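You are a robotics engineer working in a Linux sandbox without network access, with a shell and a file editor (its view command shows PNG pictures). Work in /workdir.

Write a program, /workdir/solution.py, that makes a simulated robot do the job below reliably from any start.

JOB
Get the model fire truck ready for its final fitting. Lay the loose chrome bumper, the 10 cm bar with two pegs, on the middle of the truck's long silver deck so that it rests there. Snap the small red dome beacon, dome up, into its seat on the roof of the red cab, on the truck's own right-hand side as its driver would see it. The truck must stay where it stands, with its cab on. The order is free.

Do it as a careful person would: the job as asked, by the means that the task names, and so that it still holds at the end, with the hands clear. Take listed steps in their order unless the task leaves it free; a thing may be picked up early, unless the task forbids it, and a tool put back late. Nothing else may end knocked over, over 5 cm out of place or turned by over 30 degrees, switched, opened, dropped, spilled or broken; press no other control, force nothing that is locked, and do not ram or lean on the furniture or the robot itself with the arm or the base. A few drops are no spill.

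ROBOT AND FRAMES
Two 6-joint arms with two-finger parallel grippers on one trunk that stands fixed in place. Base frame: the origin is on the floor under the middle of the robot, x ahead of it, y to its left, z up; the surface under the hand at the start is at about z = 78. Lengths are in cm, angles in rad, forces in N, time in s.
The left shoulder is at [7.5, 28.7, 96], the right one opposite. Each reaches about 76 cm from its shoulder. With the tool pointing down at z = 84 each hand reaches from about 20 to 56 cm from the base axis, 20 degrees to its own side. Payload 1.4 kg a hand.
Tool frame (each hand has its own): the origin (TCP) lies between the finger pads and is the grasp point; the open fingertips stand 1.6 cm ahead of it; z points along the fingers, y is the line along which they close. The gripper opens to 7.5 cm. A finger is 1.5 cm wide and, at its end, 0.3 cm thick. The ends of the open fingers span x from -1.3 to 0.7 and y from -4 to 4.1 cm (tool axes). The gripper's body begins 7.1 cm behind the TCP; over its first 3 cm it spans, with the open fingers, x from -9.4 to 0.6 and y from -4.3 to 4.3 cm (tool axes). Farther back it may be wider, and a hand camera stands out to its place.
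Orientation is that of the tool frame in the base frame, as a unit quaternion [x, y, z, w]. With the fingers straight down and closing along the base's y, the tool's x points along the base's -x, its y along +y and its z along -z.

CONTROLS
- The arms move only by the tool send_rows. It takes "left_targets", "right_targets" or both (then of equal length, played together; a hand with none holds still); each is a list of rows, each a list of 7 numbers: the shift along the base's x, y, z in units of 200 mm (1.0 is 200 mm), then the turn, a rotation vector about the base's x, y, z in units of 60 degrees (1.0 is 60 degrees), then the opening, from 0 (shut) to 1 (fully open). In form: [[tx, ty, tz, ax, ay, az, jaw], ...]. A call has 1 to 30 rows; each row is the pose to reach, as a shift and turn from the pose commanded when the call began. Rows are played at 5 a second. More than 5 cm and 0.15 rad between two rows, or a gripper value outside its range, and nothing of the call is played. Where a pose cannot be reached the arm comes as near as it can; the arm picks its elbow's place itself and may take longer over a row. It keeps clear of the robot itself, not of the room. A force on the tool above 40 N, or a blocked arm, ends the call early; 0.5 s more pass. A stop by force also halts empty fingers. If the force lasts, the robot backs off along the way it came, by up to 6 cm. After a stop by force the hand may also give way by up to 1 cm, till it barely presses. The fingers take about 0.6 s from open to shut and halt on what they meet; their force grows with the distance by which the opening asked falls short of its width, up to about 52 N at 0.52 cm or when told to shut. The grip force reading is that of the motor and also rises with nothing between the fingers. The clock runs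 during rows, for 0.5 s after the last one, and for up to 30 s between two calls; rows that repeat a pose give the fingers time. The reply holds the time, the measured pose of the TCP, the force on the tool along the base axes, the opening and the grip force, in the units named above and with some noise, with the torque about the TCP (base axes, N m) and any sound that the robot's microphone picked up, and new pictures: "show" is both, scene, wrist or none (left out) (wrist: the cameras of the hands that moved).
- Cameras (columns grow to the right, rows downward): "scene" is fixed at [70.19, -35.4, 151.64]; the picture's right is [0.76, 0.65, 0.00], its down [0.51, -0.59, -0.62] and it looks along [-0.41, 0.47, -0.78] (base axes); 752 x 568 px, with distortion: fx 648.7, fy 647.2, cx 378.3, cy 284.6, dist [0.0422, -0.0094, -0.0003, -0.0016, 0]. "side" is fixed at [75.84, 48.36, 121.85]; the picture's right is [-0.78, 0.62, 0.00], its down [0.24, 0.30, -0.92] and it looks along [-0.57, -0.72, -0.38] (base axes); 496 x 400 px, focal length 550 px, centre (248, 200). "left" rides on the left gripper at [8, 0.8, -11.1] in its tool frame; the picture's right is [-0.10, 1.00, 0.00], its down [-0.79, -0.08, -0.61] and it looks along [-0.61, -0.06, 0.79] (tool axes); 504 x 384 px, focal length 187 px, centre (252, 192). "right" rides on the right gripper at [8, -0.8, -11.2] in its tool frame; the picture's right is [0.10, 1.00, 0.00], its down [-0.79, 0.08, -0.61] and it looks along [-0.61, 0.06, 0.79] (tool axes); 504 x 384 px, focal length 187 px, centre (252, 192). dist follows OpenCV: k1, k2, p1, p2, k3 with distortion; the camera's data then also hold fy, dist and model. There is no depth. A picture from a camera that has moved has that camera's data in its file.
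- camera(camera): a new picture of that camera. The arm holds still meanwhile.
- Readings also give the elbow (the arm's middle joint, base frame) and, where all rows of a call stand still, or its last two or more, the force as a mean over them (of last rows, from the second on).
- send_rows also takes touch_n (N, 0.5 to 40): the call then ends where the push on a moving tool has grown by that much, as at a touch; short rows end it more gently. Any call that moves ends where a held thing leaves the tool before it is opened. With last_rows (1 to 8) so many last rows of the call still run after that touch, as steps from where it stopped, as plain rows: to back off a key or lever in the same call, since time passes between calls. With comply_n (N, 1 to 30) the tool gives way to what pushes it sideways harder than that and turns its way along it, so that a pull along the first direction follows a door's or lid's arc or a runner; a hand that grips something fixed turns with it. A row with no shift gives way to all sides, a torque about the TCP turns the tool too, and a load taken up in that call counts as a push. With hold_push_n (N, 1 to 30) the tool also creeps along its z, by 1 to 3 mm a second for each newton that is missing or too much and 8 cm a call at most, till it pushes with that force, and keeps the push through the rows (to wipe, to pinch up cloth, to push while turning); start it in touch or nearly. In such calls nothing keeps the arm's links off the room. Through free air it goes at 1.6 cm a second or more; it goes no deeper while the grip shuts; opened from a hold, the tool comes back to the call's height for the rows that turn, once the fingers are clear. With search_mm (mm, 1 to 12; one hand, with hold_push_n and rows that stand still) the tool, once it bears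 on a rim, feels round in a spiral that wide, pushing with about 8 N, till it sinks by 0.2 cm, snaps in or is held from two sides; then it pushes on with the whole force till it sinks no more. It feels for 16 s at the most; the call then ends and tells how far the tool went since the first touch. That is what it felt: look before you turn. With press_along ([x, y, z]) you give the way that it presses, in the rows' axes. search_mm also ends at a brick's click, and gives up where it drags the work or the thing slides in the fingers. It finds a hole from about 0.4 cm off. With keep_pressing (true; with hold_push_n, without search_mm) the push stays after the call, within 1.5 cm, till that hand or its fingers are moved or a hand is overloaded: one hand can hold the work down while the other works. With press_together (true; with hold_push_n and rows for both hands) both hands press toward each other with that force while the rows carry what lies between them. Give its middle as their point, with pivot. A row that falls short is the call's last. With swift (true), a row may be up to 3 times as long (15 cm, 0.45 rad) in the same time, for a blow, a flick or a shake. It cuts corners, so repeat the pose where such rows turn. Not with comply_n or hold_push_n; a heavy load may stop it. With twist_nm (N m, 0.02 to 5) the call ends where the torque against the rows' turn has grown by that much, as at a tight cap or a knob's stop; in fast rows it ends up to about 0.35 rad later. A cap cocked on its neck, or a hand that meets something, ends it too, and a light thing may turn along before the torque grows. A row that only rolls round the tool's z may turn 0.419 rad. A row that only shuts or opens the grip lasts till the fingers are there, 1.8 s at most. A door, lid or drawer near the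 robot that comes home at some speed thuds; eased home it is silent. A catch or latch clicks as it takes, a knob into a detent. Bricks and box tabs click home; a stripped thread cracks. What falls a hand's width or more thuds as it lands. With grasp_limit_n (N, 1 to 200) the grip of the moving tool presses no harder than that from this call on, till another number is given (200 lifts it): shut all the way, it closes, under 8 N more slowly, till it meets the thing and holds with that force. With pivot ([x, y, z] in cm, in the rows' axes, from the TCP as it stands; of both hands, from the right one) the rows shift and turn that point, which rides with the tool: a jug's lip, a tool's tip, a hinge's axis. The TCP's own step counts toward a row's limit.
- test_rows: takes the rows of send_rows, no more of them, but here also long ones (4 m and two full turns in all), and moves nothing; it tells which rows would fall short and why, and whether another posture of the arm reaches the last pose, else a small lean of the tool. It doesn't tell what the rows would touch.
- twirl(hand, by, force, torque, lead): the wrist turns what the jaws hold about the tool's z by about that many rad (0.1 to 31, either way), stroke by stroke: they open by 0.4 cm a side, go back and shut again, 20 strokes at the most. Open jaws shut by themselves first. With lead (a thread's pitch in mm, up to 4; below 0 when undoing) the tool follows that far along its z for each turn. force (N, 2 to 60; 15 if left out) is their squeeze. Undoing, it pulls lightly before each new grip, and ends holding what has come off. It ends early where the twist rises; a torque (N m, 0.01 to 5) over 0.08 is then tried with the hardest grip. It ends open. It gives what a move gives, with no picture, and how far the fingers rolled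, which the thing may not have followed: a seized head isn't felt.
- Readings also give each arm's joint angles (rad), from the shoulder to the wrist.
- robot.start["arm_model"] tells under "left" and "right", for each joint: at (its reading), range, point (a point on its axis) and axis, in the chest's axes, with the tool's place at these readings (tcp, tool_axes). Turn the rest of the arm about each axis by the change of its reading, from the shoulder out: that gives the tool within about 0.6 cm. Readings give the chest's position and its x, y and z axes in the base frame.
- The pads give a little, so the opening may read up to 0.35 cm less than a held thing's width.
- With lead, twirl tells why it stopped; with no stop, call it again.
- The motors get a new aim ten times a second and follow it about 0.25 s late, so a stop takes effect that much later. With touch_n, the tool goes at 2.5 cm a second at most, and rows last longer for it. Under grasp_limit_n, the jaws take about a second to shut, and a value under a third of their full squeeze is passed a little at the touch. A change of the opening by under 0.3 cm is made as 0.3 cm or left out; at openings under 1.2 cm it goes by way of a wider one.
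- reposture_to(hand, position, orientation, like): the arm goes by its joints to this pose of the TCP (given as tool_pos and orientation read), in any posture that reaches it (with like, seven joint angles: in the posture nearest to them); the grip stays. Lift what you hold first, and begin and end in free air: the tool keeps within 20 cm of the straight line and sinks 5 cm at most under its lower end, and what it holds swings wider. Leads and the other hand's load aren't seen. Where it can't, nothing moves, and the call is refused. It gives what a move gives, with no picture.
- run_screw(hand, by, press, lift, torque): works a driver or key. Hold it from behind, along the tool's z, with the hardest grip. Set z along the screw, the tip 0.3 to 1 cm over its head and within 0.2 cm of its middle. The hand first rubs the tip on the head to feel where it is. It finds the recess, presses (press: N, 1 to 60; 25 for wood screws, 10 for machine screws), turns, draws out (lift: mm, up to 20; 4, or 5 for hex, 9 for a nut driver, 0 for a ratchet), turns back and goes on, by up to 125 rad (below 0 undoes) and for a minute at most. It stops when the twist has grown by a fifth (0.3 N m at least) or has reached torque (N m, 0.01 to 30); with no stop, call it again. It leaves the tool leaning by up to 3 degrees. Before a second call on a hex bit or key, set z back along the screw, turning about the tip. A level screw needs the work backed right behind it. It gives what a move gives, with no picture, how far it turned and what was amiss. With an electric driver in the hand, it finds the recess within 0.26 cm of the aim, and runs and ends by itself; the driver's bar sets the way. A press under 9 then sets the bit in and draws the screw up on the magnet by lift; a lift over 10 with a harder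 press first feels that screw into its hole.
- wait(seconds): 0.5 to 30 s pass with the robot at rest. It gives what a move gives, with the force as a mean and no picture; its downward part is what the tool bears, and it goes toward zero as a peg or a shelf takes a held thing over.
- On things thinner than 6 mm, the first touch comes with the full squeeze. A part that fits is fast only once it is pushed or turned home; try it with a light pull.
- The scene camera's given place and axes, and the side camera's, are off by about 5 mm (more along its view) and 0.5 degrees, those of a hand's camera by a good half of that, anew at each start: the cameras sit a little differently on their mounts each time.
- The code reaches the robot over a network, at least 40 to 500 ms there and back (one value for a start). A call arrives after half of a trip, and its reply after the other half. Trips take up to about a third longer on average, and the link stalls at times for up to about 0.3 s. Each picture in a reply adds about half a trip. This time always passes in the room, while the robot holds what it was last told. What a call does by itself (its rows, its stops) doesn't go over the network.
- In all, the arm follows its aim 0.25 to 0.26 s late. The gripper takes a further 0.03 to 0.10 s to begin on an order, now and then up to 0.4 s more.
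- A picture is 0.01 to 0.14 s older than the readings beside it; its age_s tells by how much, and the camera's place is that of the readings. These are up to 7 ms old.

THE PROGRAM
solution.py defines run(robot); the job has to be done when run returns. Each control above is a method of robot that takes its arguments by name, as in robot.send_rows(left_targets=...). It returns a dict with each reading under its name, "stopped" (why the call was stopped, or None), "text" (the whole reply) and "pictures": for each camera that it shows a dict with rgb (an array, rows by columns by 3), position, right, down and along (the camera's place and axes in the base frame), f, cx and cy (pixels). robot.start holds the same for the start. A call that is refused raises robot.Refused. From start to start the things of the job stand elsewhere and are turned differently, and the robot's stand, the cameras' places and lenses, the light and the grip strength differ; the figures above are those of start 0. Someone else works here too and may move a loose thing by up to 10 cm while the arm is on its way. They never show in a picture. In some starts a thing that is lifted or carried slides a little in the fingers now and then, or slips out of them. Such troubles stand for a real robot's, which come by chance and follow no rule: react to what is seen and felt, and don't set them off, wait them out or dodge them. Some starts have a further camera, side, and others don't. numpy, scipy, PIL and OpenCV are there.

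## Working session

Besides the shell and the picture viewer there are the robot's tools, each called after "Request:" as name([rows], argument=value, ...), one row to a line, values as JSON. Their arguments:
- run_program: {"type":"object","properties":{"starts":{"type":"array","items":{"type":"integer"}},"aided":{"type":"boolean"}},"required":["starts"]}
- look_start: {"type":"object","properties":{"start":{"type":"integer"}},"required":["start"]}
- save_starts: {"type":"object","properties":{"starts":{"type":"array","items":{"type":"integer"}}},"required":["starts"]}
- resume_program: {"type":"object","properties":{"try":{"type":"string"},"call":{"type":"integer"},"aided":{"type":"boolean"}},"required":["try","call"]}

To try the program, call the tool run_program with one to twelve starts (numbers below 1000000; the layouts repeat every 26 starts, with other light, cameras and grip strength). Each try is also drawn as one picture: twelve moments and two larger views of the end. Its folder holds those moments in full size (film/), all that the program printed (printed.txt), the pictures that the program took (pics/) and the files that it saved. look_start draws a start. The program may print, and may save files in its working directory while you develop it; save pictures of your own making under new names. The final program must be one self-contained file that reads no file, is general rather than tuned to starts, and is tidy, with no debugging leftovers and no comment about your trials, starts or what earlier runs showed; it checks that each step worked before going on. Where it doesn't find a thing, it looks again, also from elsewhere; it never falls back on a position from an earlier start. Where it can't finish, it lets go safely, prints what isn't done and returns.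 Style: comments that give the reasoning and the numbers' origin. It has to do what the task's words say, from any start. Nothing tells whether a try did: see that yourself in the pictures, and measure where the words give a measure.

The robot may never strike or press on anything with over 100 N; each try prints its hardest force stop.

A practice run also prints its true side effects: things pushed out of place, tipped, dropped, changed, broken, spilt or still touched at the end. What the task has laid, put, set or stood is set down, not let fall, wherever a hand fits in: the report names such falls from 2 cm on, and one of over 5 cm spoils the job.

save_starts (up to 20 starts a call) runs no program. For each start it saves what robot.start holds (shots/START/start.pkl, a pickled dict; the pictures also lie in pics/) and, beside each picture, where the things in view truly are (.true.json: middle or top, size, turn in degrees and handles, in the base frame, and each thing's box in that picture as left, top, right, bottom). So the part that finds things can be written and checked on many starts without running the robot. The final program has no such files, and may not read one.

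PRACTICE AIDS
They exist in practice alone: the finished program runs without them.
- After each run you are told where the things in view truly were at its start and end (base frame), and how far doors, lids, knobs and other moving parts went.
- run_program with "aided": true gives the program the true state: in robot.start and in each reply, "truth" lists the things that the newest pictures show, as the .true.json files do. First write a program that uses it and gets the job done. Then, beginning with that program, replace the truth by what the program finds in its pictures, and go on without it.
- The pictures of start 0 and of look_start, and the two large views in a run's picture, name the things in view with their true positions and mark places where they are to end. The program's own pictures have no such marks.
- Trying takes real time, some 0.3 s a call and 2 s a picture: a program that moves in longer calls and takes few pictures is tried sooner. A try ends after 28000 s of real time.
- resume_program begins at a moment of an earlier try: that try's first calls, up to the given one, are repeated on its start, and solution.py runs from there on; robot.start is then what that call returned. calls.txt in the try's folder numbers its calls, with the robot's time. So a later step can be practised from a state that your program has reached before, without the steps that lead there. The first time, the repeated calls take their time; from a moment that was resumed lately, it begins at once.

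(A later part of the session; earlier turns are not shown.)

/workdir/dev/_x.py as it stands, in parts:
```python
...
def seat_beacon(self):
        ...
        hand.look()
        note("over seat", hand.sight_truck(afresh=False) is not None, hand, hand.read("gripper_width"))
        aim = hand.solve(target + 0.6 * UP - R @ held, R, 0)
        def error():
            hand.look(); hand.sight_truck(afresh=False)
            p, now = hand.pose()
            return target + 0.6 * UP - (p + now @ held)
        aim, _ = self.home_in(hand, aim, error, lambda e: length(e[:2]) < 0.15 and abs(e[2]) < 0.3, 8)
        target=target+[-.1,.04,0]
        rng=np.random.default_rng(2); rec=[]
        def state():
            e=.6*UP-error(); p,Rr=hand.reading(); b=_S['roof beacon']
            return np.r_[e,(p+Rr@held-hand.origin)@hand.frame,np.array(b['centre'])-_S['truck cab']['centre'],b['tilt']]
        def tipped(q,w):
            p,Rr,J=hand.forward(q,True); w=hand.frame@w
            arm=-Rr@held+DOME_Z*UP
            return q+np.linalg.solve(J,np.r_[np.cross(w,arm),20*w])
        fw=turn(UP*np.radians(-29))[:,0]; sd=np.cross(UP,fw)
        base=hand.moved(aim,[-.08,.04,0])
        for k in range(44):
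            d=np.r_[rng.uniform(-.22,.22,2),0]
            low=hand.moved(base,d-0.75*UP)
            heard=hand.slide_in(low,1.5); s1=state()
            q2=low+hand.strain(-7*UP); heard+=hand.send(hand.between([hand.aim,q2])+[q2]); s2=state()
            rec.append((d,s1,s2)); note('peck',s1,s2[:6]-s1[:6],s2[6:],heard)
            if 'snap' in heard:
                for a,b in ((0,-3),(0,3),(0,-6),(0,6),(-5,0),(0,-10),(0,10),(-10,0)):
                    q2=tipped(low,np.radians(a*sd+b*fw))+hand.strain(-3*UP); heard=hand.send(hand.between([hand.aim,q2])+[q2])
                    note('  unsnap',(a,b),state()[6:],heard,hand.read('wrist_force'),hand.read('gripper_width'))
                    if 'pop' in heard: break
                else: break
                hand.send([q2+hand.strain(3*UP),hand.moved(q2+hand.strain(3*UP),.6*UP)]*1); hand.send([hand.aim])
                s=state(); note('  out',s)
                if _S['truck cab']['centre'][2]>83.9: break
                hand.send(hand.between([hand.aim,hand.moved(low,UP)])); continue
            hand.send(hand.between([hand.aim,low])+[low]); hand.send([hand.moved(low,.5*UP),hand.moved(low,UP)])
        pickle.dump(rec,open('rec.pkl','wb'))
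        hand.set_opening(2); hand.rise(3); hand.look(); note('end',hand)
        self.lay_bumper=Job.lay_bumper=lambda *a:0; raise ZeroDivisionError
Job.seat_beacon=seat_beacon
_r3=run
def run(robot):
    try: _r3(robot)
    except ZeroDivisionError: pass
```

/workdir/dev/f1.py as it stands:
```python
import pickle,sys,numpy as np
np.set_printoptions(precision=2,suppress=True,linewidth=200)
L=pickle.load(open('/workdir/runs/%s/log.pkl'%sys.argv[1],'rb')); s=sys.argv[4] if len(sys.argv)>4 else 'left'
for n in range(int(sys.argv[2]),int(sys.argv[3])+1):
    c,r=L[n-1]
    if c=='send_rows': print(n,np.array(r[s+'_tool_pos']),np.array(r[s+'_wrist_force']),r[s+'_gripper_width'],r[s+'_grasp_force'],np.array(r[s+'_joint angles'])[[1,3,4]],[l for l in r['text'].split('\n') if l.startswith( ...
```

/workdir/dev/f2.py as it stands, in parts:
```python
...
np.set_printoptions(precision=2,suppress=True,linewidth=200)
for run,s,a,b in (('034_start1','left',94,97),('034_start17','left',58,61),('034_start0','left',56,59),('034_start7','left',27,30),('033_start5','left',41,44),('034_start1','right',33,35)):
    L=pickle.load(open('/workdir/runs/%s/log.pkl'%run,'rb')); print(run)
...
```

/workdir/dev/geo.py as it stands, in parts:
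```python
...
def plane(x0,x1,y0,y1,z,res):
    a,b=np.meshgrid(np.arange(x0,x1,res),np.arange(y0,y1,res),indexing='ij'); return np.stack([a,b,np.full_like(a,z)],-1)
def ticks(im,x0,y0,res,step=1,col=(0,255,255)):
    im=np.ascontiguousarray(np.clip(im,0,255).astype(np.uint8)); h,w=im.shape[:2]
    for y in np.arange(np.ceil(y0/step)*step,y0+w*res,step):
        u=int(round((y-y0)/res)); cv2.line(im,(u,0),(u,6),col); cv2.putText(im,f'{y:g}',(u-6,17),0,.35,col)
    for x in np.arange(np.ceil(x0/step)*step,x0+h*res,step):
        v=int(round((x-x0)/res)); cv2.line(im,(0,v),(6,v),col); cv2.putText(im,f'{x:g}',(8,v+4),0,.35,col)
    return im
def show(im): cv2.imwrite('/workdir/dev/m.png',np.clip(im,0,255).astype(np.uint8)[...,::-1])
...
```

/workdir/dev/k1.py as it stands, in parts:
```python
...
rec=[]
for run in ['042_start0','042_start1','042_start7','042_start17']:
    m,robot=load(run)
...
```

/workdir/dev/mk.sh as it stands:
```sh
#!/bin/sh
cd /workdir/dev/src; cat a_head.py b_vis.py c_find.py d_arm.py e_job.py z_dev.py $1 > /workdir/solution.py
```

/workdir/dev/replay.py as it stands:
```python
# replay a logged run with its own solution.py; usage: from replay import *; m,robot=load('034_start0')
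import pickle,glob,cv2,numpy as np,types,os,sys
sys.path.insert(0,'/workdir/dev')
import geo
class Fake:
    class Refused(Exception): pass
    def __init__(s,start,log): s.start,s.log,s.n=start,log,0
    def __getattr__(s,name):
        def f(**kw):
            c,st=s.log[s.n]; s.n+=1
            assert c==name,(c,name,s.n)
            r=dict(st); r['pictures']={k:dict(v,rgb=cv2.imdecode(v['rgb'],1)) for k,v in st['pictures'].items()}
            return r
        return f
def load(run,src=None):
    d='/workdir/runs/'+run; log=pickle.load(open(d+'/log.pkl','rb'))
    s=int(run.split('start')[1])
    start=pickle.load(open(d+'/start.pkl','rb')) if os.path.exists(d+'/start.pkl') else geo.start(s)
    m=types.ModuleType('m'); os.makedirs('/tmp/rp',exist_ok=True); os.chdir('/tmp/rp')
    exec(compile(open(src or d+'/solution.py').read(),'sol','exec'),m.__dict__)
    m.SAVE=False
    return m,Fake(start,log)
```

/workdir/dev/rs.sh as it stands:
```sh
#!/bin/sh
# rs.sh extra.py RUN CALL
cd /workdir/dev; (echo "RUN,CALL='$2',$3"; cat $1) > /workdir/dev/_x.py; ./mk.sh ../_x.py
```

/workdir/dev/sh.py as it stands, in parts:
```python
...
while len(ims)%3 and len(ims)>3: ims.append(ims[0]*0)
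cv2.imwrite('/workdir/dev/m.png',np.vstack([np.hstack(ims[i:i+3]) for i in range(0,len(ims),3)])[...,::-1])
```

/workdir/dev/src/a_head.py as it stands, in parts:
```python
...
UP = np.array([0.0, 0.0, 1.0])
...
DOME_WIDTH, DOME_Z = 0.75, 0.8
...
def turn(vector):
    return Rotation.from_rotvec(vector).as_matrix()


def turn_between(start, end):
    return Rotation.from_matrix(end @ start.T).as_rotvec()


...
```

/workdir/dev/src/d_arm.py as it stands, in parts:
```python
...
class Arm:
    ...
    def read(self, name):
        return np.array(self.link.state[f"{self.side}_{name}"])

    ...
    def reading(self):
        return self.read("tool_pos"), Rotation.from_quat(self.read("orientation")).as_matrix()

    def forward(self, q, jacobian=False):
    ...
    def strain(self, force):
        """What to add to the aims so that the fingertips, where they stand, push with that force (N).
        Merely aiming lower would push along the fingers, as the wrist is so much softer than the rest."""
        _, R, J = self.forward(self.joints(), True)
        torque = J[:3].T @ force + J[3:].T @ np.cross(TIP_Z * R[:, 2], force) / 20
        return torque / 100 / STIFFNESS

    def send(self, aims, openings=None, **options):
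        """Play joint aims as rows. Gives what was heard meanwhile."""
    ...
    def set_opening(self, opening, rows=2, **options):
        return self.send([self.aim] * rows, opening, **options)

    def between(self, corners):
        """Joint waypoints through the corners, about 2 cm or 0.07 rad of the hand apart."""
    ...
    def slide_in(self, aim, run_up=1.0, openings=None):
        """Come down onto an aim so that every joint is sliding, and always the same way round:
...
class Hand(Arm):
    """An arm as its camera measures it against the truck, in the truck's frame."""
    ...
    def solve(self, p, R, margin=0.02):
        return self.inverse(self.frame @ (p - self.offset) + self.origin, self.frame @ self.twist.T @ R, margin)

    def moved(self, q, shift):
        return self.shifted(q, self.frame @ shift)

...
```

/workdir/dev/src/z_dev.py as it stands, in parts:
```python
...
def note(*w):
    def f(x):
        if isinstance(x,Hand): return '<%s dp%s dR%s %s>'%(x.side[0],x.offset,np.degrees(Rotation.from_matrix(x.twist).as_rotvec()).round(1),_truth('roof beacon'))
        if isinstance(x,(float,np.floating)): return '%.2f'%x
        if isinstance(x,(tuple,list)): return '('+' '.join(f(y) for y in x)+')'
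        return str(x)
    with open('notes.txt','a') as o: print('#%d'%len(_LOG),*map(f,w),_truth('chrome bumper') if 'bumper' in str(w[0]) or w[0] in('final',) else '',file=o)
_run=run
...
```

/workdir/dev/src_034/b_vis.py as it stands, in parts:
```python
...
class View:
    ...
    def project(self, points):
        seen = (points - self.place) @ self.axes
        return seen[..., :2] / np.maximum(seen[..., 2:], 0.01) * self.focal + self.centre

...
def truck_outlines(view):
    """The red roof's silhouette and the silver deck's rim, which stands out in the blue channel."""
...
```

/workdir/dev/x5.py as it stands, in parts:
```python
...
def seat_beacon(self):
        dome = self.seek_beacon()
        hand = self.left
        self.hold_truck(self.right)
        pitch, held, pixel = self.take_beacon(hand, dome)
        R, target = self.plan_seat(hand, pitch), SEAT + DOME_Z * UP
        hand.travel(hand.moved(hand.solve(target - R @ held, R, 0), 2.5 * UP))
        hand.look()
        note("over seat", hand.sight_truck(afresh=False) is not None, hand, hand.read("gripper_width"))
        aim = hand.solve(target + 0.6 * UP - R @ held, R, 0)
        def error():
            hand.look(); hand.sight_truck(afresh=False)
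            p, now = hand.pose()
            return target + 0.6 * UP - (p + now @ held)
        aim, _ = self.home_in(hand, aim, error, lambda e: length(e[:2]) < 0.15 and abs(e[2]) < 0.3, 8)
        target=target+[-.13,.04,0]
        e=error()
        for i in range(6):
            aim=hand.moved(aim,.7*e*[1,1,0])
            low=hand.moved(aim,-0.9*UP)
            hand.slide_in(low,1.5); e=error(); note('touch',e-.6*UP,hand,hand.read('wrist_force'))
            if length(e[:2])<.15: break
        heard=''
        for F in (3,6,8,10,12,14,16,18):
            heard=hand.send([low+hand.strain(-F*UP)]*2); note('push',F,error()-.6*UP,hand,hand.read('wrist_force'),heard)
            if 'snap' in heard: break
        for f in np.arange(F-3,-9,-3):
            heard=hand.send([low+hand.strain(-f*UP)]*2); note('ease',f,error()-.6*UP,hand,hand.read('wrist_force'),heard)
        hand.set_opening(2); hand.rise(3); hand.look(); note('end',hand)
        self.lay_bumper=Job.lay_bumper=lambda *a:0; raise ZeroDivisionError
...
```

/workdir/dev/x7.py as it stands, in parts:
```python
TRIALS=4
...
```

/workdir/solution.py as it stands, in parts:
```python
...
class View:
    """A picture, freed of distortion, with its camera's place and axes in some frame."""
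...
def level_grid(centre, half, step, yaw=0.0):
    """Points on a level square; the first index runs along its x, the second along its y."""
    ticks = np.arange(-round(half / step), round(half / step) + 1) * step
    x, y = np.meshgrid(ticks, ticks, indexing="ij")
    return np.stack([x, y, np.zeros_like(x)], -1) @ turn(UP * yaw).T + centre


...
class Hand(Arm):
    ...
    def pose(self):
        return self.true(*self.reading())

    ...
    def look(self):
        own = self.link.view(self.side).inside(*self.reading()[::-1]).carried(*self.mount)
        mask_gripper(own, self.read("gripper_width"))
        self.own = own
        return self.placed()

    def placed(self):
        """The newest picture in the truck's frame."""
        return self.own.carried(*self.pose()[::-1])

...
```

```bash
cd /workdir/runs; d=$(ls -d 0* | tail -1); sed -n '/over seat/,$p' $d/notes.txt | grep -v home_in | sed 's/<l dp.*dR\[[^]]*\]//; s/  */ /g'
```

```text
#35 over seat True be[ 2.7 0.3 90.8] t3 y-70> 0.67 
#43 peck [-0.07 0.04 0.03 2.88 0.63 88.15 2.6 0.4 4.1 5. ] [-0.02 0.03 -0.23 -0.25 0.16 -0.33] [2.6 0.4 3.9 4. ] heard: snap 
#45 unsnap (0 -3) [2.6 0.4 3.9 5. ] [ 2.7 -1.8 3.3] 0.63 
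#47 unsnap (0 3) [2.6 0.4 3.9 5. ] [-1.7 0.9 1.9] 0.63 
#49 unsnap (0 -6) [2.6 0.5 3.9 7. ] [ 2.2 -1. 1.9] 0.63 
#51 unsnap (0 6) [2.6 0.4 3.9 7. ] [-2.5 1.9 0.4] 0.63 
#53 unsnap (-5 0) [ 2.5 0.4 3.9 10. ] [ 0.2 -0.6 3.1] 0.63 
#55 unsnap (0 -10) [ 2.6 0.6 3.9 11. ] [-3.7 1.9 0.4] 0.63 
#57 unsnap (0 10) [ 2.5 0.3 4. 11. ] heard: pop [-3.3 2.8 -0.7] 0.63 
#60 out [-0.12 0.11 0.27 2.74 0.98 88.39 2.6 0.4 4.3 11. ] 
#65 peck [ 0.28 -0.24 -0.06 3.09 0.62 88.11 2.9 0.1 4.1 6. ] [-0.05 0.02 -0.01 -0.11 0.06 -0.16] [2.9 0.1 4. 6. ] 
#71 peck [ 0.02 -0.15 0.01 2.91 0.78 88.13 2.7 0.2 4.1 6. ] [-0. 0. -0.03 -0.1 0.07 -0.12] [2.7 0.2 4.1 6. ] 
#77 peck [ 0.01 -0.37 0.01 2.85 0.42 88.14 2.7 0. 4.1 6. ] [ 0.05 0.05 -0.04 -0.01 0.09 -0.13] [2.7 0. 4.1 6. ] 
#83 peck [-0.05 0.06 0.06 2.81 0.72 88.18 2.6 0.4 4.1 6. ] [-0.07 -0.03 -0.08 -0.1 0.14 -0.18] [2.6 0.4 4.1 6. ] 
#89 peck [ 0.28 -0.22 0.04 3.01 0.58 88.15 2.9 0.1 4.1 7. ] [-0.09 0.04 -0.12 -0.08 0.17 -0.22] [2.8 0.2 4. 6. ] 
#95 peck [ 0.09 -0.12 0.02 2.88 0.74 88.13 2.8 0.2 4.1 7. ] [ 0.02 0. -0.08 -0.04 0.07 -0.15] [2.7 0.2 4.1 7. ] 
#101 peck [ 0.04 -0.08 -0.03 2.89 0.7 88.1 2.8 0.3 4.1 7. ] [ 0.02 0.04 -0.03 -0.08 0.06 -0.13] [2.8 0.3 4.1 7. ] 
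#107 peck [ 0.32 -0.06 -0.09 3.14 0.79 88.07 3. 0.3 4. 7. ] [-0.05 0.02 -0.02 -0.08 0.05 -0.14] [3. 0.3 4. 7. ] 
#113 peck [ 0.18 -0.28 -0.05 2.9 0.53 88.08 2.8 0.1 4. 7. ] [-0.05 0.04 -0. -0.1 0.05 -0.1 ] [2.8 0.1 4. 7. ] 
#119 peck [ 0.09 -0.17 0.01 2.9 0.7 88.13 2.7 0.1 4.1 7. ] [-0.05 -0.07 -0.06 -0.15 -0.1 -0.15] [2.7 0.1 4.1 7. ] 
#125 peck [ 0.26 -0.04 0. 3.05 0.72 88.11 2.9 0.3 4.1 7. ] [-0.05 0.06 -0.06 -0.11 0.08 -0.17] [2.9 0.3 4. 7. ] 
#131 peck [-0.08 0.07 0.03 2.87 0.78 88.16 2.7 0.4 4.1 7. ] [ 0. -0.01 -0.06 -0.05 0.1 -0.14] [2.7 0.5 4.1 7. ] 
#137 peck [-0.11 0.01 0.13 2.88 0.77 88.23 2.6 0.3 4.2 8. ] [ 0.03 0.06 -0.13 -0.11 0.12 -0.23] [2.6 0.4 4.1 7. ] 
#143 peck [-0.12 -0.25 0.05 2.77 0.55 88.16 2.6 0.1 4.1 8. ] [-0.1 0.08 -0.02 -0.12 0.07 -0.11] [2.5 0.1 4.1 8. ] 
#149 peck [-0.23 -0.18 0.04 2.78 0.72 88.17 2.4 0.2 4.1 8. ] [-0.02 0.06 -0. -0.12 0. -0.12] [2.5 0.2 4.1 8. ] 
#155 peck [-0.07 0.02 0.06 2.89 0.73 88.18 2.7 0.3 4.1 8. ] [-0. -0.01 -0.04 -0.02 0.13 -0.15] [2.6 0.4 4.1 8. ] 
#161 peck [-0.04 0.03 0.01 2.91 0.66 88.12 2.6 0.3 4.1 8. ] [-0.04 -0.02 -0.01 -0.07 0.06 -0.11] [2.6 0.3 4.1 8. ] 
#167 peck [-0.06 0.01 -0.01 2.9 0.7 88.13 2.6 0.3 4.1 8. ] [-0. -0. 0.01 -0.04 0.08 -0.11] [2.6 0.3 4.1 8. ] 
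#173 peck [ 0.16 -0.1 -0.01 3.05 0.71 88.1 2.8 0.2 4. 8. ] [-0.02 -0.02 -0.03 -0.04 0.04 -0.14] [2.8 0.2 4. 8. ] 
#179 peck [ 0.25 -0.1 0.03 3.1 0.67 88.15 2.9 0.2 4.1 8. ] [-0.07 0.06 -0.11 -0.14 0.07 -0.2 ] [2.8 0.3 4. 8. ] 
#185 peck [-0.06 -0.01 0.05 3.01 0.6 88.15 2.6 0.3 4.1 8. ] [ 0.02 -0.01 -0.01 -0.07 0.05 -0.11] [2.6 0.3 4.1 8. ] 
#191 peck [-0.05 -0.01 0.04 2.97 0.58 88.18 2.6 0.4 4.1 8. ] [-0.03 0.05 -0.06 -0.14 0.21 -0.16] [2.6 0.3 4.1 8. ] 
#197 peck [-0.01 -0.17 0.03 2.93 0.48 88.13 2.6 0.1 4.1 8. ] [-0.03 0.02 -0.04 -0.07 0.06 -0.11] [2.6 0.1 4.1 9. ] 
#203 peck [-0.16 -0.15 0.07 2.71 0.36 88.19 2.5 0.2 4.1 8. ] [-0.01 0.01 -0. -0.04 0.09 -0.13] [2.5 0.2 4.1 8. ] 
#209 peck [ 0.1 -0.18 -0.03 2.93 0.38 88.13 2.9 0.3 4.1 9. ] [-0. 0.28 -0.01 -0.07 0.24 -0.14] [2.8 0.3 4. 9. ] 
#215 peck [ 0.22 0.2 -0.03 3.08 0.84 88.11 2.9 0.6 4. 9. ] [-0.02 0.07 -0.02 -0.1 0.01 -0.14] [2.9 0.5 4. 9. ] 
#221 peck [ 0.05 0.28 0.02 2.87 0.81 88.13 2.8 0.6 4.1 9. ] [ 0.05 0.05 -0.04 -0.06 0.07 -0.15] [2.8 0.6 4. 9. ] 
#227 peck [ 0.13 0.24 -0.03 2.94 0.77 88.12 2.9 0.5 4.1 9. ] [-0.08 0.06 0.03 -0.12 0.09 -0.14] [2.8 0.6 4. 9. ] 
#233 peck [ 0.1 -0.03 -0.04 2.85 0.47 88.08 2.8 0.2 4.1 9. ] [-0.05 -0.01 0.03 -0.1 0.01 -0.08] [2.8 0.2 4. 9. ] 
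#239 peck [-0.09 0.04 0.03 2.71 0.48 88.15 2.6 0.4 4.1 9. ] [ 0.02 0.04 -0.03 -0.09 0.09 -0.11] [2.6 0.4 4.1 9. ] 
#245 peck [ 0.09 -0.09 0.01 2.87 0.4 88.14 2.8 0.2 4.1 9. ] [-0.08 0.02 -0.04 -0.16 0.06 -0.15] [2.7 0.3 4.1 9. ] 
#251 peck [-0.09 0.12 0.05 2.61 0.71 88.16 2.6 0.5 4.1 9. ] [-0. -0.01 -0.06 -0.07 0.05 -0.15] [2.6 0.5 4.1 9. ] 
#257 peck [-0.02 -0.13 0.07 2.68 0.53 88.19 2.7 0.2 4.1 9. ] [-0.13 0.04 -0.05 -0.19 0.1 -0.16] [2.6 0.3 4.1 9. ] 
#263 peck [ 0.13 0.08 -0.01 2.85 0.61 88.12 2.9 0.4 4.1 9. ] [-0.05 0.03 0.01 -0.1 0.09 -0.1 ] [2.8 0.4 4. 9. ] 
#269 peck [ 0.07 0.12 0.14 2.92 0.7 88.29 2.7 0.4 4.2 9. ] [-0.16 -0.04 -0.08 -0.32 0.24 -0.23] [2.5 0.4 4.1 9. ] 
#275 peck [ 0.21 -0.23 -0.01 2.98 0.59 88.16 2.9 0.2 4.1 9. ] [-0.1 0.19 -0.03 -0.13 0.29 -0.21] [2.8 0.3 4. 9. ] 
#281 peck [ 0.18 -0.24 0.02 2.92 0.54 88.17 2.9 0.2 4.1 9. ] [-0.06 0.02 -0.04 -0.09 0.09 -0.17] [2.8 0.2 4. 9. ] 
#287 peck [ 0.3 -0.39 -0.1 3.06 0.42 88.06 3. 0. 4. 10. ] [-0.05 0.03 0.02 -0.12 0.09 -0.1 ] [ 2.9 0. 4. 10. ] 
#293 peck [ 0.04 -0.33 -0.01 2.8 0.53 88.14 2.7 0.1 4.1 9. ] [-0.03 0.05 -0.02 -0.05 0.11 -0.15] [2.7 0.1 4.1 9. ] 
#299 peck [-0.1 -0.33 0.01 2.65 0.47 88.16 2.5 0. 4.1 9. ] [-0.02 -0.04 0.02 -0.07 0.01 -0.11] [2.5 0. 4.1 9. ] 
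#305 peck [ 0.21 -0.29 -0.04 2.97 0.57 88.09 2.8 0.1 4. 10. ] [-0.01 -0.01 -0.04 -0.04 0.07 -0.13] [ 2.8 0.1 4. 10. ] 
#311 peck [-0.1 -0.26 0.02 2.63 0.54 88.16 2.6 0.1 4.1 10. ] [ 0.02 0.01 -0.02 -0.04 0.09 -0.12] [ 2.6 0.1 4.1 10. ] 
#317 peck [-0.19 -0.28 0.03 2.63 0.62 88.16 2.5 0.1 4.1 9. ] [ 0.06 -0.01 -0.03 -0.07 -0.05 -0.11] [2.5 0.1 4.1 9. ] 
#322 end be[ 7.1 23.6 78.5] t113 y54(old)> 
#322 cpu 19.63 
```

```bash
cd /workdir/dev; python3 - <<'E'
s=open('x5.py').read()
a=s.index("        target=target+"); b=s.index("        hand.set_opening(2)")
new='''        target=target+[-.1,.04,0]
        rng=np.random.default_rng(SEED)
        def state():
            e=.6*UP-error(); b=_S['roof beacon']; p,Rr=hand.reading()
            return np.r_[e,(p+Rr@held-hand.origin)@hand.frame-[2.6,.4,88.15],np.array(b['centre'])[2]-83.8,b['tilt']]
        def tipped(q,w):
            p,Rr,J=hand.forward(q,True); w=hand.frame@w
            arm=-Rr@held+DOME_Z*UP
            return q+np.linalg.solve(J,np.r_[np.cross(w,arm),20*w])
        fw=turn(UP*np.radians(-29))[:,0]; sd=np.cross(UP,fw)
        def go(q,F):
            q2=q+hand.strain(np.array(F,float)); return hand.send(hand.between([hand.aim,q2])+[q2])
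        base=hand.moved(aim,[-.08,.04,0])
        for k in range(TRIALS):
            for i in range(4):
                low=hand.moved(base,np.array([.15,0,-0.75]))
                heard=hand.slide_in(low,1.5); s=state()
                base=hand.moved(base,.5*(np.array([.1,.04,0])-s[:3])*[1,1,0])
                if abs(s[1]-.04)<.15 and 0<s[0]<.3: break
            note('LAND',s)
            for fx in (0,1,2,3,4,5):
                heard=go(low,[-fx,0,-N]); s=state(); note('drag',fx,s,heard)
                if s[6]<3.95 or s[0]<-.35: break
            if s[6]<3.95 or s[0]>-.35:
                heard+=go(low,[-2,0,-8]); s=state(); note('push',s,heard)
            if 'snap' in heard:
                for a,b in ((0,8),(0,-8),(0,11),(0,-11),(10,0)):
                    low2=tipped(low,np.radians(a*sd+b*fw)); heard=go(low2,[0,0,-3]); note('  unsnap',(a,b),heard)
                    if 'pop' in heard: break
                else: break
                go(low2,[0,0,0]); hand.send([hand.moved(low2,.6*UP)]*2)
            else: go(low,[0,0,0]); hand.send([hand.moved(low,.6*UP)]*2)
            hand.send(hand.between([hand.aim,hand.moved(low,UP)])); state()
            if _S['truck cab']['centre'][2]>83.9: break
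'''
open('x9.py','w').write('SEED,TRIALS,N=1,8,2\n'+s[:a]+new+s[b:])
E
./rs.sh x9.py 042_start0 39
```

```text
(no output)
```

Request:
resume_program(try="042_start0", call=39, aided=true)

```text
start 0: the program ran to its end; ended at 237 s after 185 calls; force stops 0; side effects: truck is still touched; picture: runs/051_start0/film.png
truly, at the start (base frame, cm): chrome bumper middle [51.4, -10.1, 79.4], turned 105.0 degrees; truck deck top [40.2, -13.8, 83.8], turned -90.0 degrees; truck cab middle [40.0, 4.8, 83.8], turned -90.0 degrees; front left wheel middle [35.8, 2.5, 80.1], turned to -0.0 degrees (shut 0.0, open 360.0); boom rest middle [40.0, -2.7, 85.1], turned -90.0 degrees; model fire truck middle [39.9, -12.9, 82.1], turned -90.0 degrees; rear left wheel middle [36.5, -25.4, 80.1], turned to -0.0 degrees (shut 0.0, open 360.0); front right wheel middle [44.2, 2.5, 80.1], turned to -0.0 degrees (shut 0.0, open 360.0); rear right wheel middle [43.4, -25.4, 80.1], turned to -0.0 degrees (shut 0.0, open 360.0); roof beacon middle [52.0, 2.0, 78.6], turned -90.0 degrees
truly, at the end (base frame, cm): chrome bumper middle [51.4, -10.1, 79.4], turned 105.0 degrees; truck deck top [39.8, -14.0, 83.8], turned -88.0 degrees; truck cab middle [38.9, 4.5, 83.8], turned -87.0 degrees; rear right wheel middle [43.5, -25.5, 80.1], turned to 3.6 degrees (shut 0.0, open 360.0); rear left wheel middle [36.6, -25.7, 80.1], turned to 7.9 degrees (shut 0.0, open 360.0); boom rest middle [39.3, -2.9, 85.1], turned -88.0 degrees; front right wheel middle [43.3, 2.4, 80.1], turned to 5.2 degrees (shut 0.0, open 360.0); model fire truck middle [39.5, -13.2, 82.1], turned -88.0 degrees; front left wheel middle [34.9, 2.1, 80.1], turned to 6.0 degrees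 (shut 0.0, open 360.0); roof beacon middle [68.5, 10.4, 78.8], turned -33.0 degrees; wax tin middle [60.5, -53.0, 78.7], turned -90.0 degrees; mirror stay middle [78.7, 10.0, 78.4], turned -90.0 degrees; mirror head middle [80.2, 8.0, 78.5], turned -90.0 degrees; mirror strut middle [81.3, 8.0, 78.5], turned -90.0 degrees; mirror stay middle [81.7, 6.6, 78.5], turned -90.0 degrees; mirror stay middle [82.0, 9.6, 78.5], turned -90.0 degrees
truly, parts that move: front left wheel turns from 0 (shut) to 360 (open) degrees: -0 at the start, -0 to 7.1 on the way, 6 at the end; rear left wheel turns from 0 (shut) to 360 (open) degrees: -0 at the start, -0 to 9 on the way, 7.9 at the end; front right wheel turns from 0 (shut) to 360 (open) degrees: -0 at the start, -0 to 6.1 on the way, 5.2 at the end; rear right wheel turns from 0 (shut) to 360 (open) degrees: -0 at the start, -0 to 5.6 on the way, 3.6 at the end
   #52 heard: snap
   #58 heard: pop
   #103 heard: snap
   #107 heard: pop
   #222 heard: thud
```

```bash
cd /workdir/runs; d=$(ls -d 0* | tail -1); sed -n '/over seat/,$p' $d/notes.txt | grep -v home_in | sed 's/<l dp.*dR\[[^]]*\]//; s/  */ /g'
```

```text
#35 over seat True be[ 2.7 0.3 90.8] t3 y-70> 0.67 
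#41 LAND [ 0.01 0.03 -0.01 0.37 0.33 -0.06 4.1 5. ] 
#43 drag 0 [ 0.02 0.04 0. 0.32 0.31 -0.09 4.1 5. ] 
#45 drag 1 [ 0.03 0.03 -0.02 0.25 0.25 -0.1 4.1 5. ] 
#47 drag 2 [ 0.01 0.03 -0.03 0.07 0.24 -0.11 4.1 5. ] 
#49 drag 3 [-0.02 0.08 -0.02 -0.05 0.25 -0.07 4.1 5. ] 
#51 drag 4 [-0.07 0.11 -0.02 -0.13 0.27 -0.09 4.1 5. ] 
#53 drag 5 [-0.11 0.12 -0.21 -0.81 0.34 -0.26 3.9 4. ] heard: snap 
#55 push [-0.09 0.18 -0.21 -0.65 0.51 -0.33 3.9 4. ] heard: snap 
#56 unsnap (0 8) 
#57 unsnap (0 -8) 
#58 unsnap (0 11) heard: pop 
#68 LAND [ 0.24 -0.03 -0.03 0.14 0.28 -0.08 4. 6. ] 
#70 drag 0 [ 0.24 -0.03 -0.04 0.13 0.3 -0.11 4. 6. ] 
#72 drag 1 [ 0.23 -0.02 -0.04 0.07 0.25 -0.11 4. 6. ] 
#74 drag 2 [ 0.24 -0.04 -0.07 -0.09 0.25 -0.14 4. 6. ] 
#76 drag 3 [ 0.23 -0.05 -0.05 -0.14 0.24 -0.15 4. 6. ] 
#78 drag 4 [ 0.2 0.05 -0.07 -0.48 0.28 -0.13 4. 5. ] 
#80 drag 5 [ 0.21 0.08 -0.04 -0.6 0.33 -0.13 4. 5. ] 
#82 push [ 0.18 0.05 -0.09 -0.46 0.37 -0.24 4. 5. ] 
#92 LAND [ 0.21 0.1 0.09 -0.29 0.32 0.07 4.1 6. ] 
#94 drag 0 [-0.07 0.13 -0.01 -0.45 0.41 -0.03 4.1 6. ] 
#96 drag 1 [-0.09 0.16 -0. -0.5 0.37 -0.06 4.1 6. ] 
#98 drag 2 [-0.18 0.12 -0.07 -0.83 0.41 -0.1 4.1 5. ] 
#100 drag 3 [-0.12 0.13 -0.13 -0.83 0.41 -0.18 4. 5. ] 
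#102 drag 4 [-0.18 0.15 -0.11 -1.03 0.44 -0.19 3.9 5. ] 
#104 push [-0.12 0.17 -0.16 -1.14 0.52 -0.32 3.9 5. ] heard: snap 
#105 unsnap (0 8) 
#106 unsnap (0 -8) 
#107 unsnap (0 11) heard: pop 
#115 LAND [ 0.17 -0.02 0. -0.37 0.33 -0.04 4.1 5. ] 
#117 drag 0 [ 0.15 -0.02 -0. -0.39 0.34 -0.09 4. 5. ] 
#119 drag 1 [ 0.18 0. -0.03 -0.45 0.31 -0.11 4. 6. ] 
#121 drag 2 [ 0.18 -0.07 -0.06 -0.53 0.27 -0.12 4. 5. ] 
#123 drag 3 [ 0.12 -0.02 -0.01 -0.76 0.33 -0.08 4.1 5. ] 
#125 drag 4 [ 0.1 0.07 -0.03 -0.9 0.38 -0.1 4.1 5. ] 
#127 drag 5 [ 0.05 0.09 -0.02 -1.05 0.36 -0.1 4.1 5. ] 
#129 push [ 0.04 0.12 0.01 -0.96 0.39 -0.15 4.1 5. ] 
#139 LAND [ 0.24 -0.02 0.07 -0.25 0.3 0.05 4.1 6. ] 
#141 drag 0 [ 0.12 0.13 0.01 -0.4 0.4 -0.07 4. 6. ] 
#143 drag 1 [ 0.12 0.13 -0.01 -0.43 0.39 -0.09 4. 6. ] 
#145 drag 2 [ 0.17 0.11 -0.05 -0.51 0.36 -0.11 4. 6. ] 
#147 drag 3 [ 0.16 0.09 -0. -0.7 0.39 -0.09 4. 5. ] 
#149 drag 4 [ 0.08 0.24 0.01 -0.94 0.43 -0.07 4.1 5. ] 
#151 drag 5 [ 0.09 0.24 0.01 -0.99 0.45 -0.08 4.1 5. ] 
#153 push [ 0.09 0.21 -0.03 -0.91 0.48 -0.19 4.1 5. ] 
#163 LAND [ 0.09 0.08 0.03 -0.7 0.39 0.02 4.2 6. ] 
#165 drag 0 [ 0.17 0.16 -0.04 -0.7 0.42 -0.09 4. 6. ] 
#167 drag 1 [ 0.11 0.2 -0.04 -0.81 0.42 -0.1 4. 6. ] 
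#169 drag 2 [ 0.1 0.19 -0.03 -0.86 0.39 -0.09 4. 6. ] 
#171 drag 3 [ 0.12 0.14 -0.05 -0.88 0.36 -0.11 4. 6. ] 
#173 drag 4 [ 0.13 0.16 -0.04 -0.97 0.39 -0.11 4. 6. ] 
#175 drag 5 [ 0.14 0.18 -0.06 -1.05 0.43 -0.14 4. 6. ] 
#177 push [ 0.09 0.17 -0.04 -0.95 0.42 -0.2 4. 6. ] 
#183 LAND [ 0.25 0.05 -0.01 -0.56 0.33 -0.04 4.1 7. ] 
#185 drag 0 [ 0.21 0.11 -0.04 -0.68 0.37 -0.08 4. 6. ] 
#187 drag 1 [ 0.2 0.1 -0.05 -0.73 0.34 -0.11 4. 6. ] 
#189 drag 2 [ 0.21 0.1 -0.06 -0.79 0.31 -0.12 4. 6. ] 
#191 drag 3 [ 0.17 0.14 -0.05 -0.86 0.33 -0.09 4. 6. ] 
#193 drag 4 [ 0.14 0.15 -0.04 -0.96 0.36 -0.11 4. 6. ] 
#195 drag 5 [ 0.14 0.16 -0. -1.04 0.39 -0.12 4. 6. ] 
#197 push [ 0.14 0.15 -0.04 -0.91 0.4 -0.21 4. 6. ] 
#203 LAND [ 0.24 0. 0.01 -0.58 0.32 -0. 4.1 7. ] 
#205 drag 0 [ 0.14 0.05 -0.03 -0.74 0.31 -0.09 4. 7. ] 
#207 drag 1 [ 0.15 0.05 -0.02 -0.79 0.28 -0.09 4. 7. ] 
#209 drag 2 [ 0.15 0. -0.04 -0.85 0.22 -0.11 4. 7. ] 
#211 drag 3 [ 0.14 0.01 -0.05 -0.89 0.23 -0.11 4. 7. ] 
#213 drag 4 [ 0.09 0.07 -0.03 -1.04 0.3 -0.11 4.1 7. ] 
#215 drag 5 [ 0.06 0.04 -0.02 -1.16 0.32 -0.13 4.1 7. ] 
#217 push [ 0.02 0.04 -0.01 -1.06 0.32 -0.16 4.1 7. ] 
#224 end be[29.6 5.9 78.8] t104 y-33(old)> 
#224 cpu 16.90 
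```

```bash
cd /workdir/dev; cat > k3.py <<'E'
import pickle,numpy as np
np.set_printoptions(precision=3,suppress=True,linewidth=200)
rec=pickle.load(open('/workdir/runs/050_start0/rec.pkl','rb'))[1:]
d=np.array([r[0] for r in rec]); s=np.array([r[1] for r in rec])
a=np.radians(-29); M=np.array([[np.cos(a),np.sin(a)],[-np.sin(a),np.cos(a)]])
for nm,x in (('vis',s[:,:2]),('read',s[:,3:5])):
    e=(x-d[:,:2])@M.T; print(nm,e.mean(0),e.std(0),np.diff(e,axis=0).std(0)/2**.5)
e=(s[:,:2]-s[:,3:5])@M.T; print('vis-read',e.std(0),np.diff(e,axis=0).std(0)/2**.5)
e=(s[:,:2]-s[:,6:8])@M.T; print('vis-truth',e.mean(0),e.std(0))
s2=np.array([r[2] for r in rec])
A=np.c_[np.ones(len(s)),s2[:,:2]]
for j in (2,5):
    c=np.linalg.lstsq(A,s2[:,j],rcond=None)[0]; print(c,(s2[:,j]-A@c).std())
E
python3 k3.py; python3 f1.py 050_start0 62 66 2>&1 | head -12
```

```text
vis [ 0.094 -0.068] [0.112 0.132] [0.07  0.092]
read [2.229 1.934] [0.039 0.089] [0.039 0.065]
vis-read [0.105 0.122] [0.058 0.061]
vis-truth [-2.18 -1.6 ] [0.05  0.056]
[-0.016 -0.244  0.024] 0.019298781097139336
[88.003 -0.241 -0.014] 0.01671248430824165
62 [42.65  5.02 89.47] [-0.5  1.1  0.2] 0.63 52.2 [0.49 1.55 0.69] []
64 [42.54  5.07 89.31] [-0.2  0.3  6.7] 0.63 51.7 [0.5  1.56 0.69] []
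66 [42.63  5.07 89.43] [ 0.9 -0.8  0. ] 0.63 51.3 [0.49 1.56 0.69] []
```

```bash
cd /workdir/dev; python3 f1.py 042_start1 56 63; python3 f1.py 042_start7 67 74; cat f1.py
```

```text
56 [47.81  9.38 89.77] [-0.9  0.4  6.2] 0.78 54.2 [0.52 1.53 0.62] []
58 [47.71  9.32 89.58] [ 3.3 -1.2  7. ] 0.78 54.0 [0.52 1.53 0.62] ['heard: snap']
60 [47.66  9.27 89.6 ] [-9.3  3.9 -0.1] 0.78 53.9 [0.52 1.52 0.63] ['heard: pop']
61 [48.04  9.29 89.78] [-0.1  1.7  1.9] 2.08 0.1 [0.52 1.52 0.62] []
62 [47.89  9.36 92.54] [ 0.4  0.6 -2. ] 2.08 0.1 [0.48 1.48 0.69] []
67 [47.74 15.33 89.19] [3.8 1.2 6.6] 0.74 56.2 [0.48 1.59 0.66] []
69 [47.58 15.12 89.02] [-4.3  1.3  3.9] 0.74 55.9 [0.47 1.6  0.65] ['heard: snap']
71 [47.57 15.14 89.08] [-2.9  0.7 -0.5] 0.74 55.4 [0.47 1.6  0.65] ['heard: pop']
72 [47.53 15.28 89.16] [-3.2  1.7 -0.3] 2.04 0.0 [0.47 1.6  0.66] ['heard: snap']
73 [47.74 15.26 92.18] [ 1.3  0.5 -2. ] 2.04 0.0 [0.44 1.53 0.74] []
import pickle,sys,numpy as np
np.set_printoptions(precision=2,suppress=True,linewidth=200)
L=pickle.load(open('/workdir/runs/%s/log.pkl'%sys.argv[1],'rb')); s=sys.argv[4] if len(sys.argv)>4 else 'left'
for n in range(int(sys.argv[2]),int(sys.argv[3])+1):
    c,r=L[n-1]
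    if c=='send_rows': print(n,np.array(r[s+'_tool_pos']),np.array(r[s+'_wrist_force']),r[s+'_gripper_width'],r[s+'_grasp_force'],np.array(r[s+'_joint angles'])[[1,3,4]],[l for l in r['text'].split('\n') if l.startswith('heard')])
```

```bash
cd /workdir/dev; cat > r4.py <<'E'
from replay import *
import io,contextlib
ims=[]
for run in ['042_start0','042_start1','042_start17']:
    m,robot=load(run)
    st=m.Hand.sight_truck
    def s(self,afresh):
        v=st(self,afresh)
        if afresh and self.side=='right' and v is not None:
            im=cv2.merge([v.blue,v.green,v.red]).astype(np.uint8); im=cv2.resize(im,None,fx=2,fy=2,interpolation=cv2.INTER_CUBIC)
            for _,pts,_ in m.truck_outlines(v):
                for u in v.project(pts): cv2.circle(im,tuple(((u+.5)*2-.5).round().astype(int).tolist()),1,(0,255,0),-1)
            ims.append(im[:480,150:800]); print(run,self.offset,v.place,self.mount[1],np.degrees(m.turn_between(np.eye(3),self.mount[0])))
        return v
    m.Hand.sight_truck=s
    try: m._run(robot)
    except Exception as e: print(repr(e))
cv2.imwrite('/workdir/dev/m.png',np.vstack([np.hstack(ims[0:2]),np.hstack([ims[2],ims[4]])]))
E
python3 r4.py | grep -v "#\|NOT"
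```

```text
042_start0 [-0.45 -1.02  0.08] [ -6.04 -24.29 104.9 ] [ 0.06  0.28 -0.37] [ 0.04 -0.02 -0.07]
042_start0 [-0.31 -0.1   0.47] [ -5.24 -15.32 105.06] [ 0.08  0.26 -0.29] [ 0.07 -0.02 -0.09]
042_start1 [-0.03  0.21  1.  ] [ -6.98 -24.42 104.04] [ 0.05 -0.07 -0.07] [ 0.01 -0.02 -0.  ]
042_start1 [-0.22  1.    1.08] [ -7.71 -20.74 103.5 ] [ 0.05 -0.16 -0.06] [ 0.05 -0.04 -0.02]
042_start17 [-0.92 -0.75  0.84] [ -9.24 -24.93 102.13] [ 0.14 -0.08  0.13] [-0.    0.    0.01]
042_start17 [-0.8  -0.97  0.93] [ -8.49 -24.65 101.46] [ 0.17 -0.01  0.14] [ 0.   -0.01  0.  ]
```

View /workdir/dev/m.png

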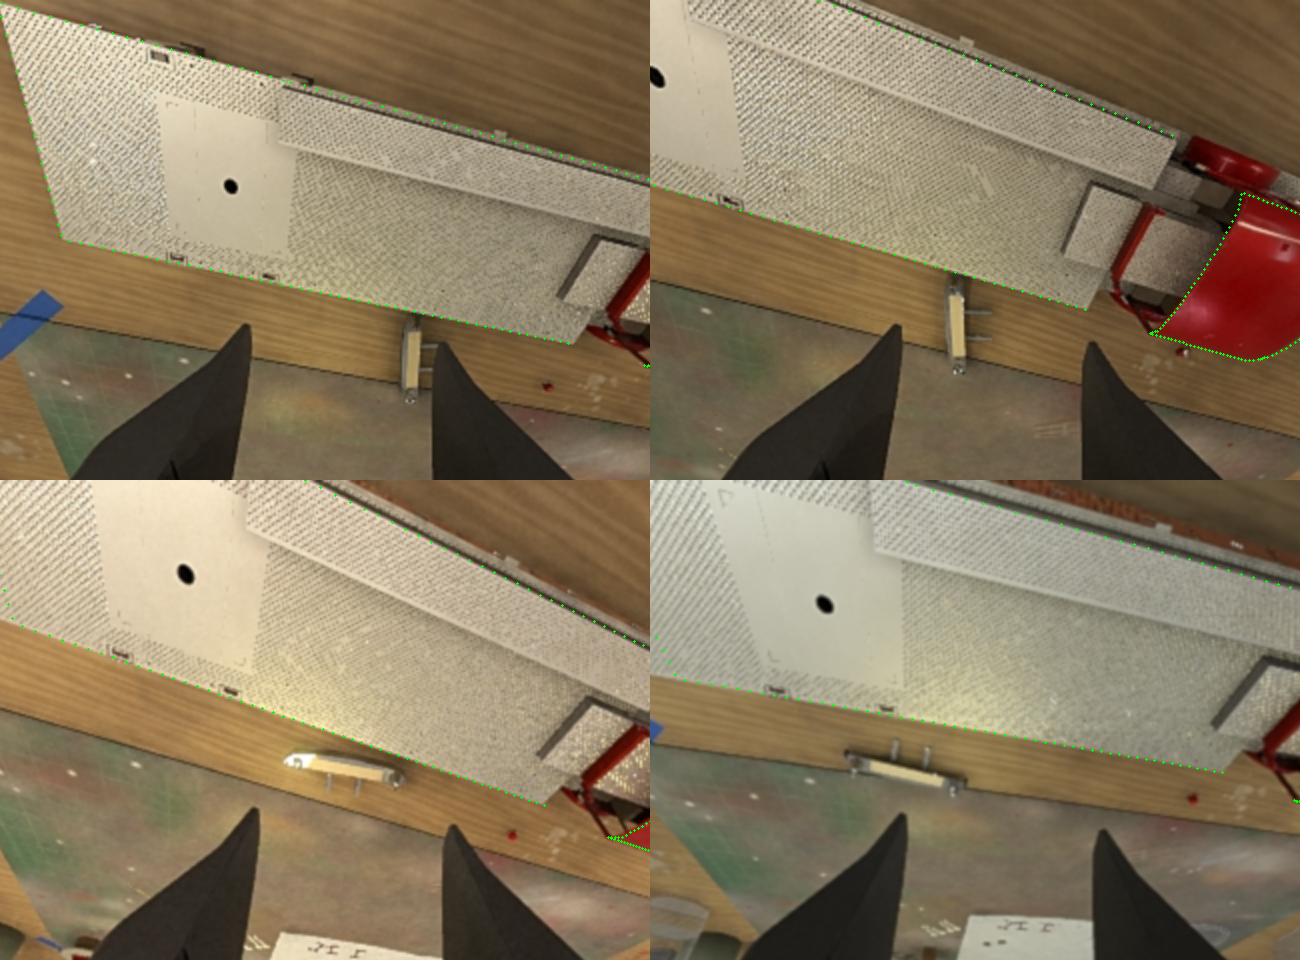

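```bash
cd /workdir/dev; cat > r5.py <<'E'
from replay import *
import io,contextlib,copy
out=[]
for run in ['042_start0','042_start1','042_start7','042_start17','034_start0','034_start1','034_start7']:
    try: m,robot=load(run)
    except Exception as e: print(run,e); continue
    st=m.Hand.sight_truck
    def s(self,afresh):
        p,R=self.pose(); pl=self.placed(); rp=self.reading(); base=(rp[0]-self.origin)@self.frame
        v=st(self,afresh)
        if afresh or self.side=='right': out.append((run,self.side,afresh,pl.__dict__,p,self.own.__dict__,base,None if v is None else v.__dict__,robot.n))
        return v
    m.Hand.sight_truck=s
    try:
        with contextlib.redirect_stdout(io.StringIO()): m._run(robot)
    except Exception as e: print(run,repr(e))
pickle.dump(out,open('/workdir/dev/look.pkl','wb')); print(len(out))
E
python3 r5.py; cat > r6.py <<'E'
from replay import *
m,_=load('042_start0','/workdir/solution.py')
def V(d):
    v=m.View.__new__(m.View); v.__dict__.update(d); return v
L=pickle.load(open('/workdir/dev/look.pkl','rb'))
if __name__=='__main__':
  ims=[]
  for run,side,af,pl,p,own,base,fit,n in L:
    if side=='right' and af and fit and run.startswith('042'):
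        v=V(fit); G=geo.plane(-7,7,-41,-5,83.8,.04); im=np.dstack([v.read(c,v.project(G),cv2.INTER_CUBIC) for c in (v.red,v.green,v.blue)])
        g=m.level_grid(np.array([0,-30.5,83.8]),2,.02); b=v.read(v.blue,v.project(g))<50
        print(run,n,g[b].mean(0),2*np.sqrt(b.sum()*.0004/np.pi),v.place)
        if len(ims)<2: ims.append(geo.ticks(im,-7,-41,.04,2))
  geo.show(np.vstack(ims))
E
python3 r6.py
```

```text
22
042_start0 6 [  0.   -29.86  83.8 ] 0.601755204815613 [ -6.04 -24.29 104.9 ]
042_start0 88 [ -0.21 -30.83  83.8 ] 0.661426570052188 [ -5.24 -15.32 105.06]
042_start1 6 [ -0.2  -31.05  83.8 ] 0.6105772176379132 [ -6.98 -24.42 104.04]
042_start1 70 [ -0.57 -31.19  83.8 ] 0.7207508128694317 [ -7.71 -20.74 103.5 ]
042_start7 7 [ -0.65 -30.66  83.8 ] 3.6913696113713286 [ -6.42 -24.58 102.23]
042_start7 81 [ -0.  -30.5  83.8] 4.536084251723961 [ -7.3  -16.63 100.98]
042_start17 6 [ -0.26 -31.16  83.8 ] 0.5806494910407406 [ -9.24 -24.93 102.13]
042_start17 74 [ -1.43 -31.56  83.8 ] 1.3188044654565865 [ -8.49 -24.65 101.46]
```

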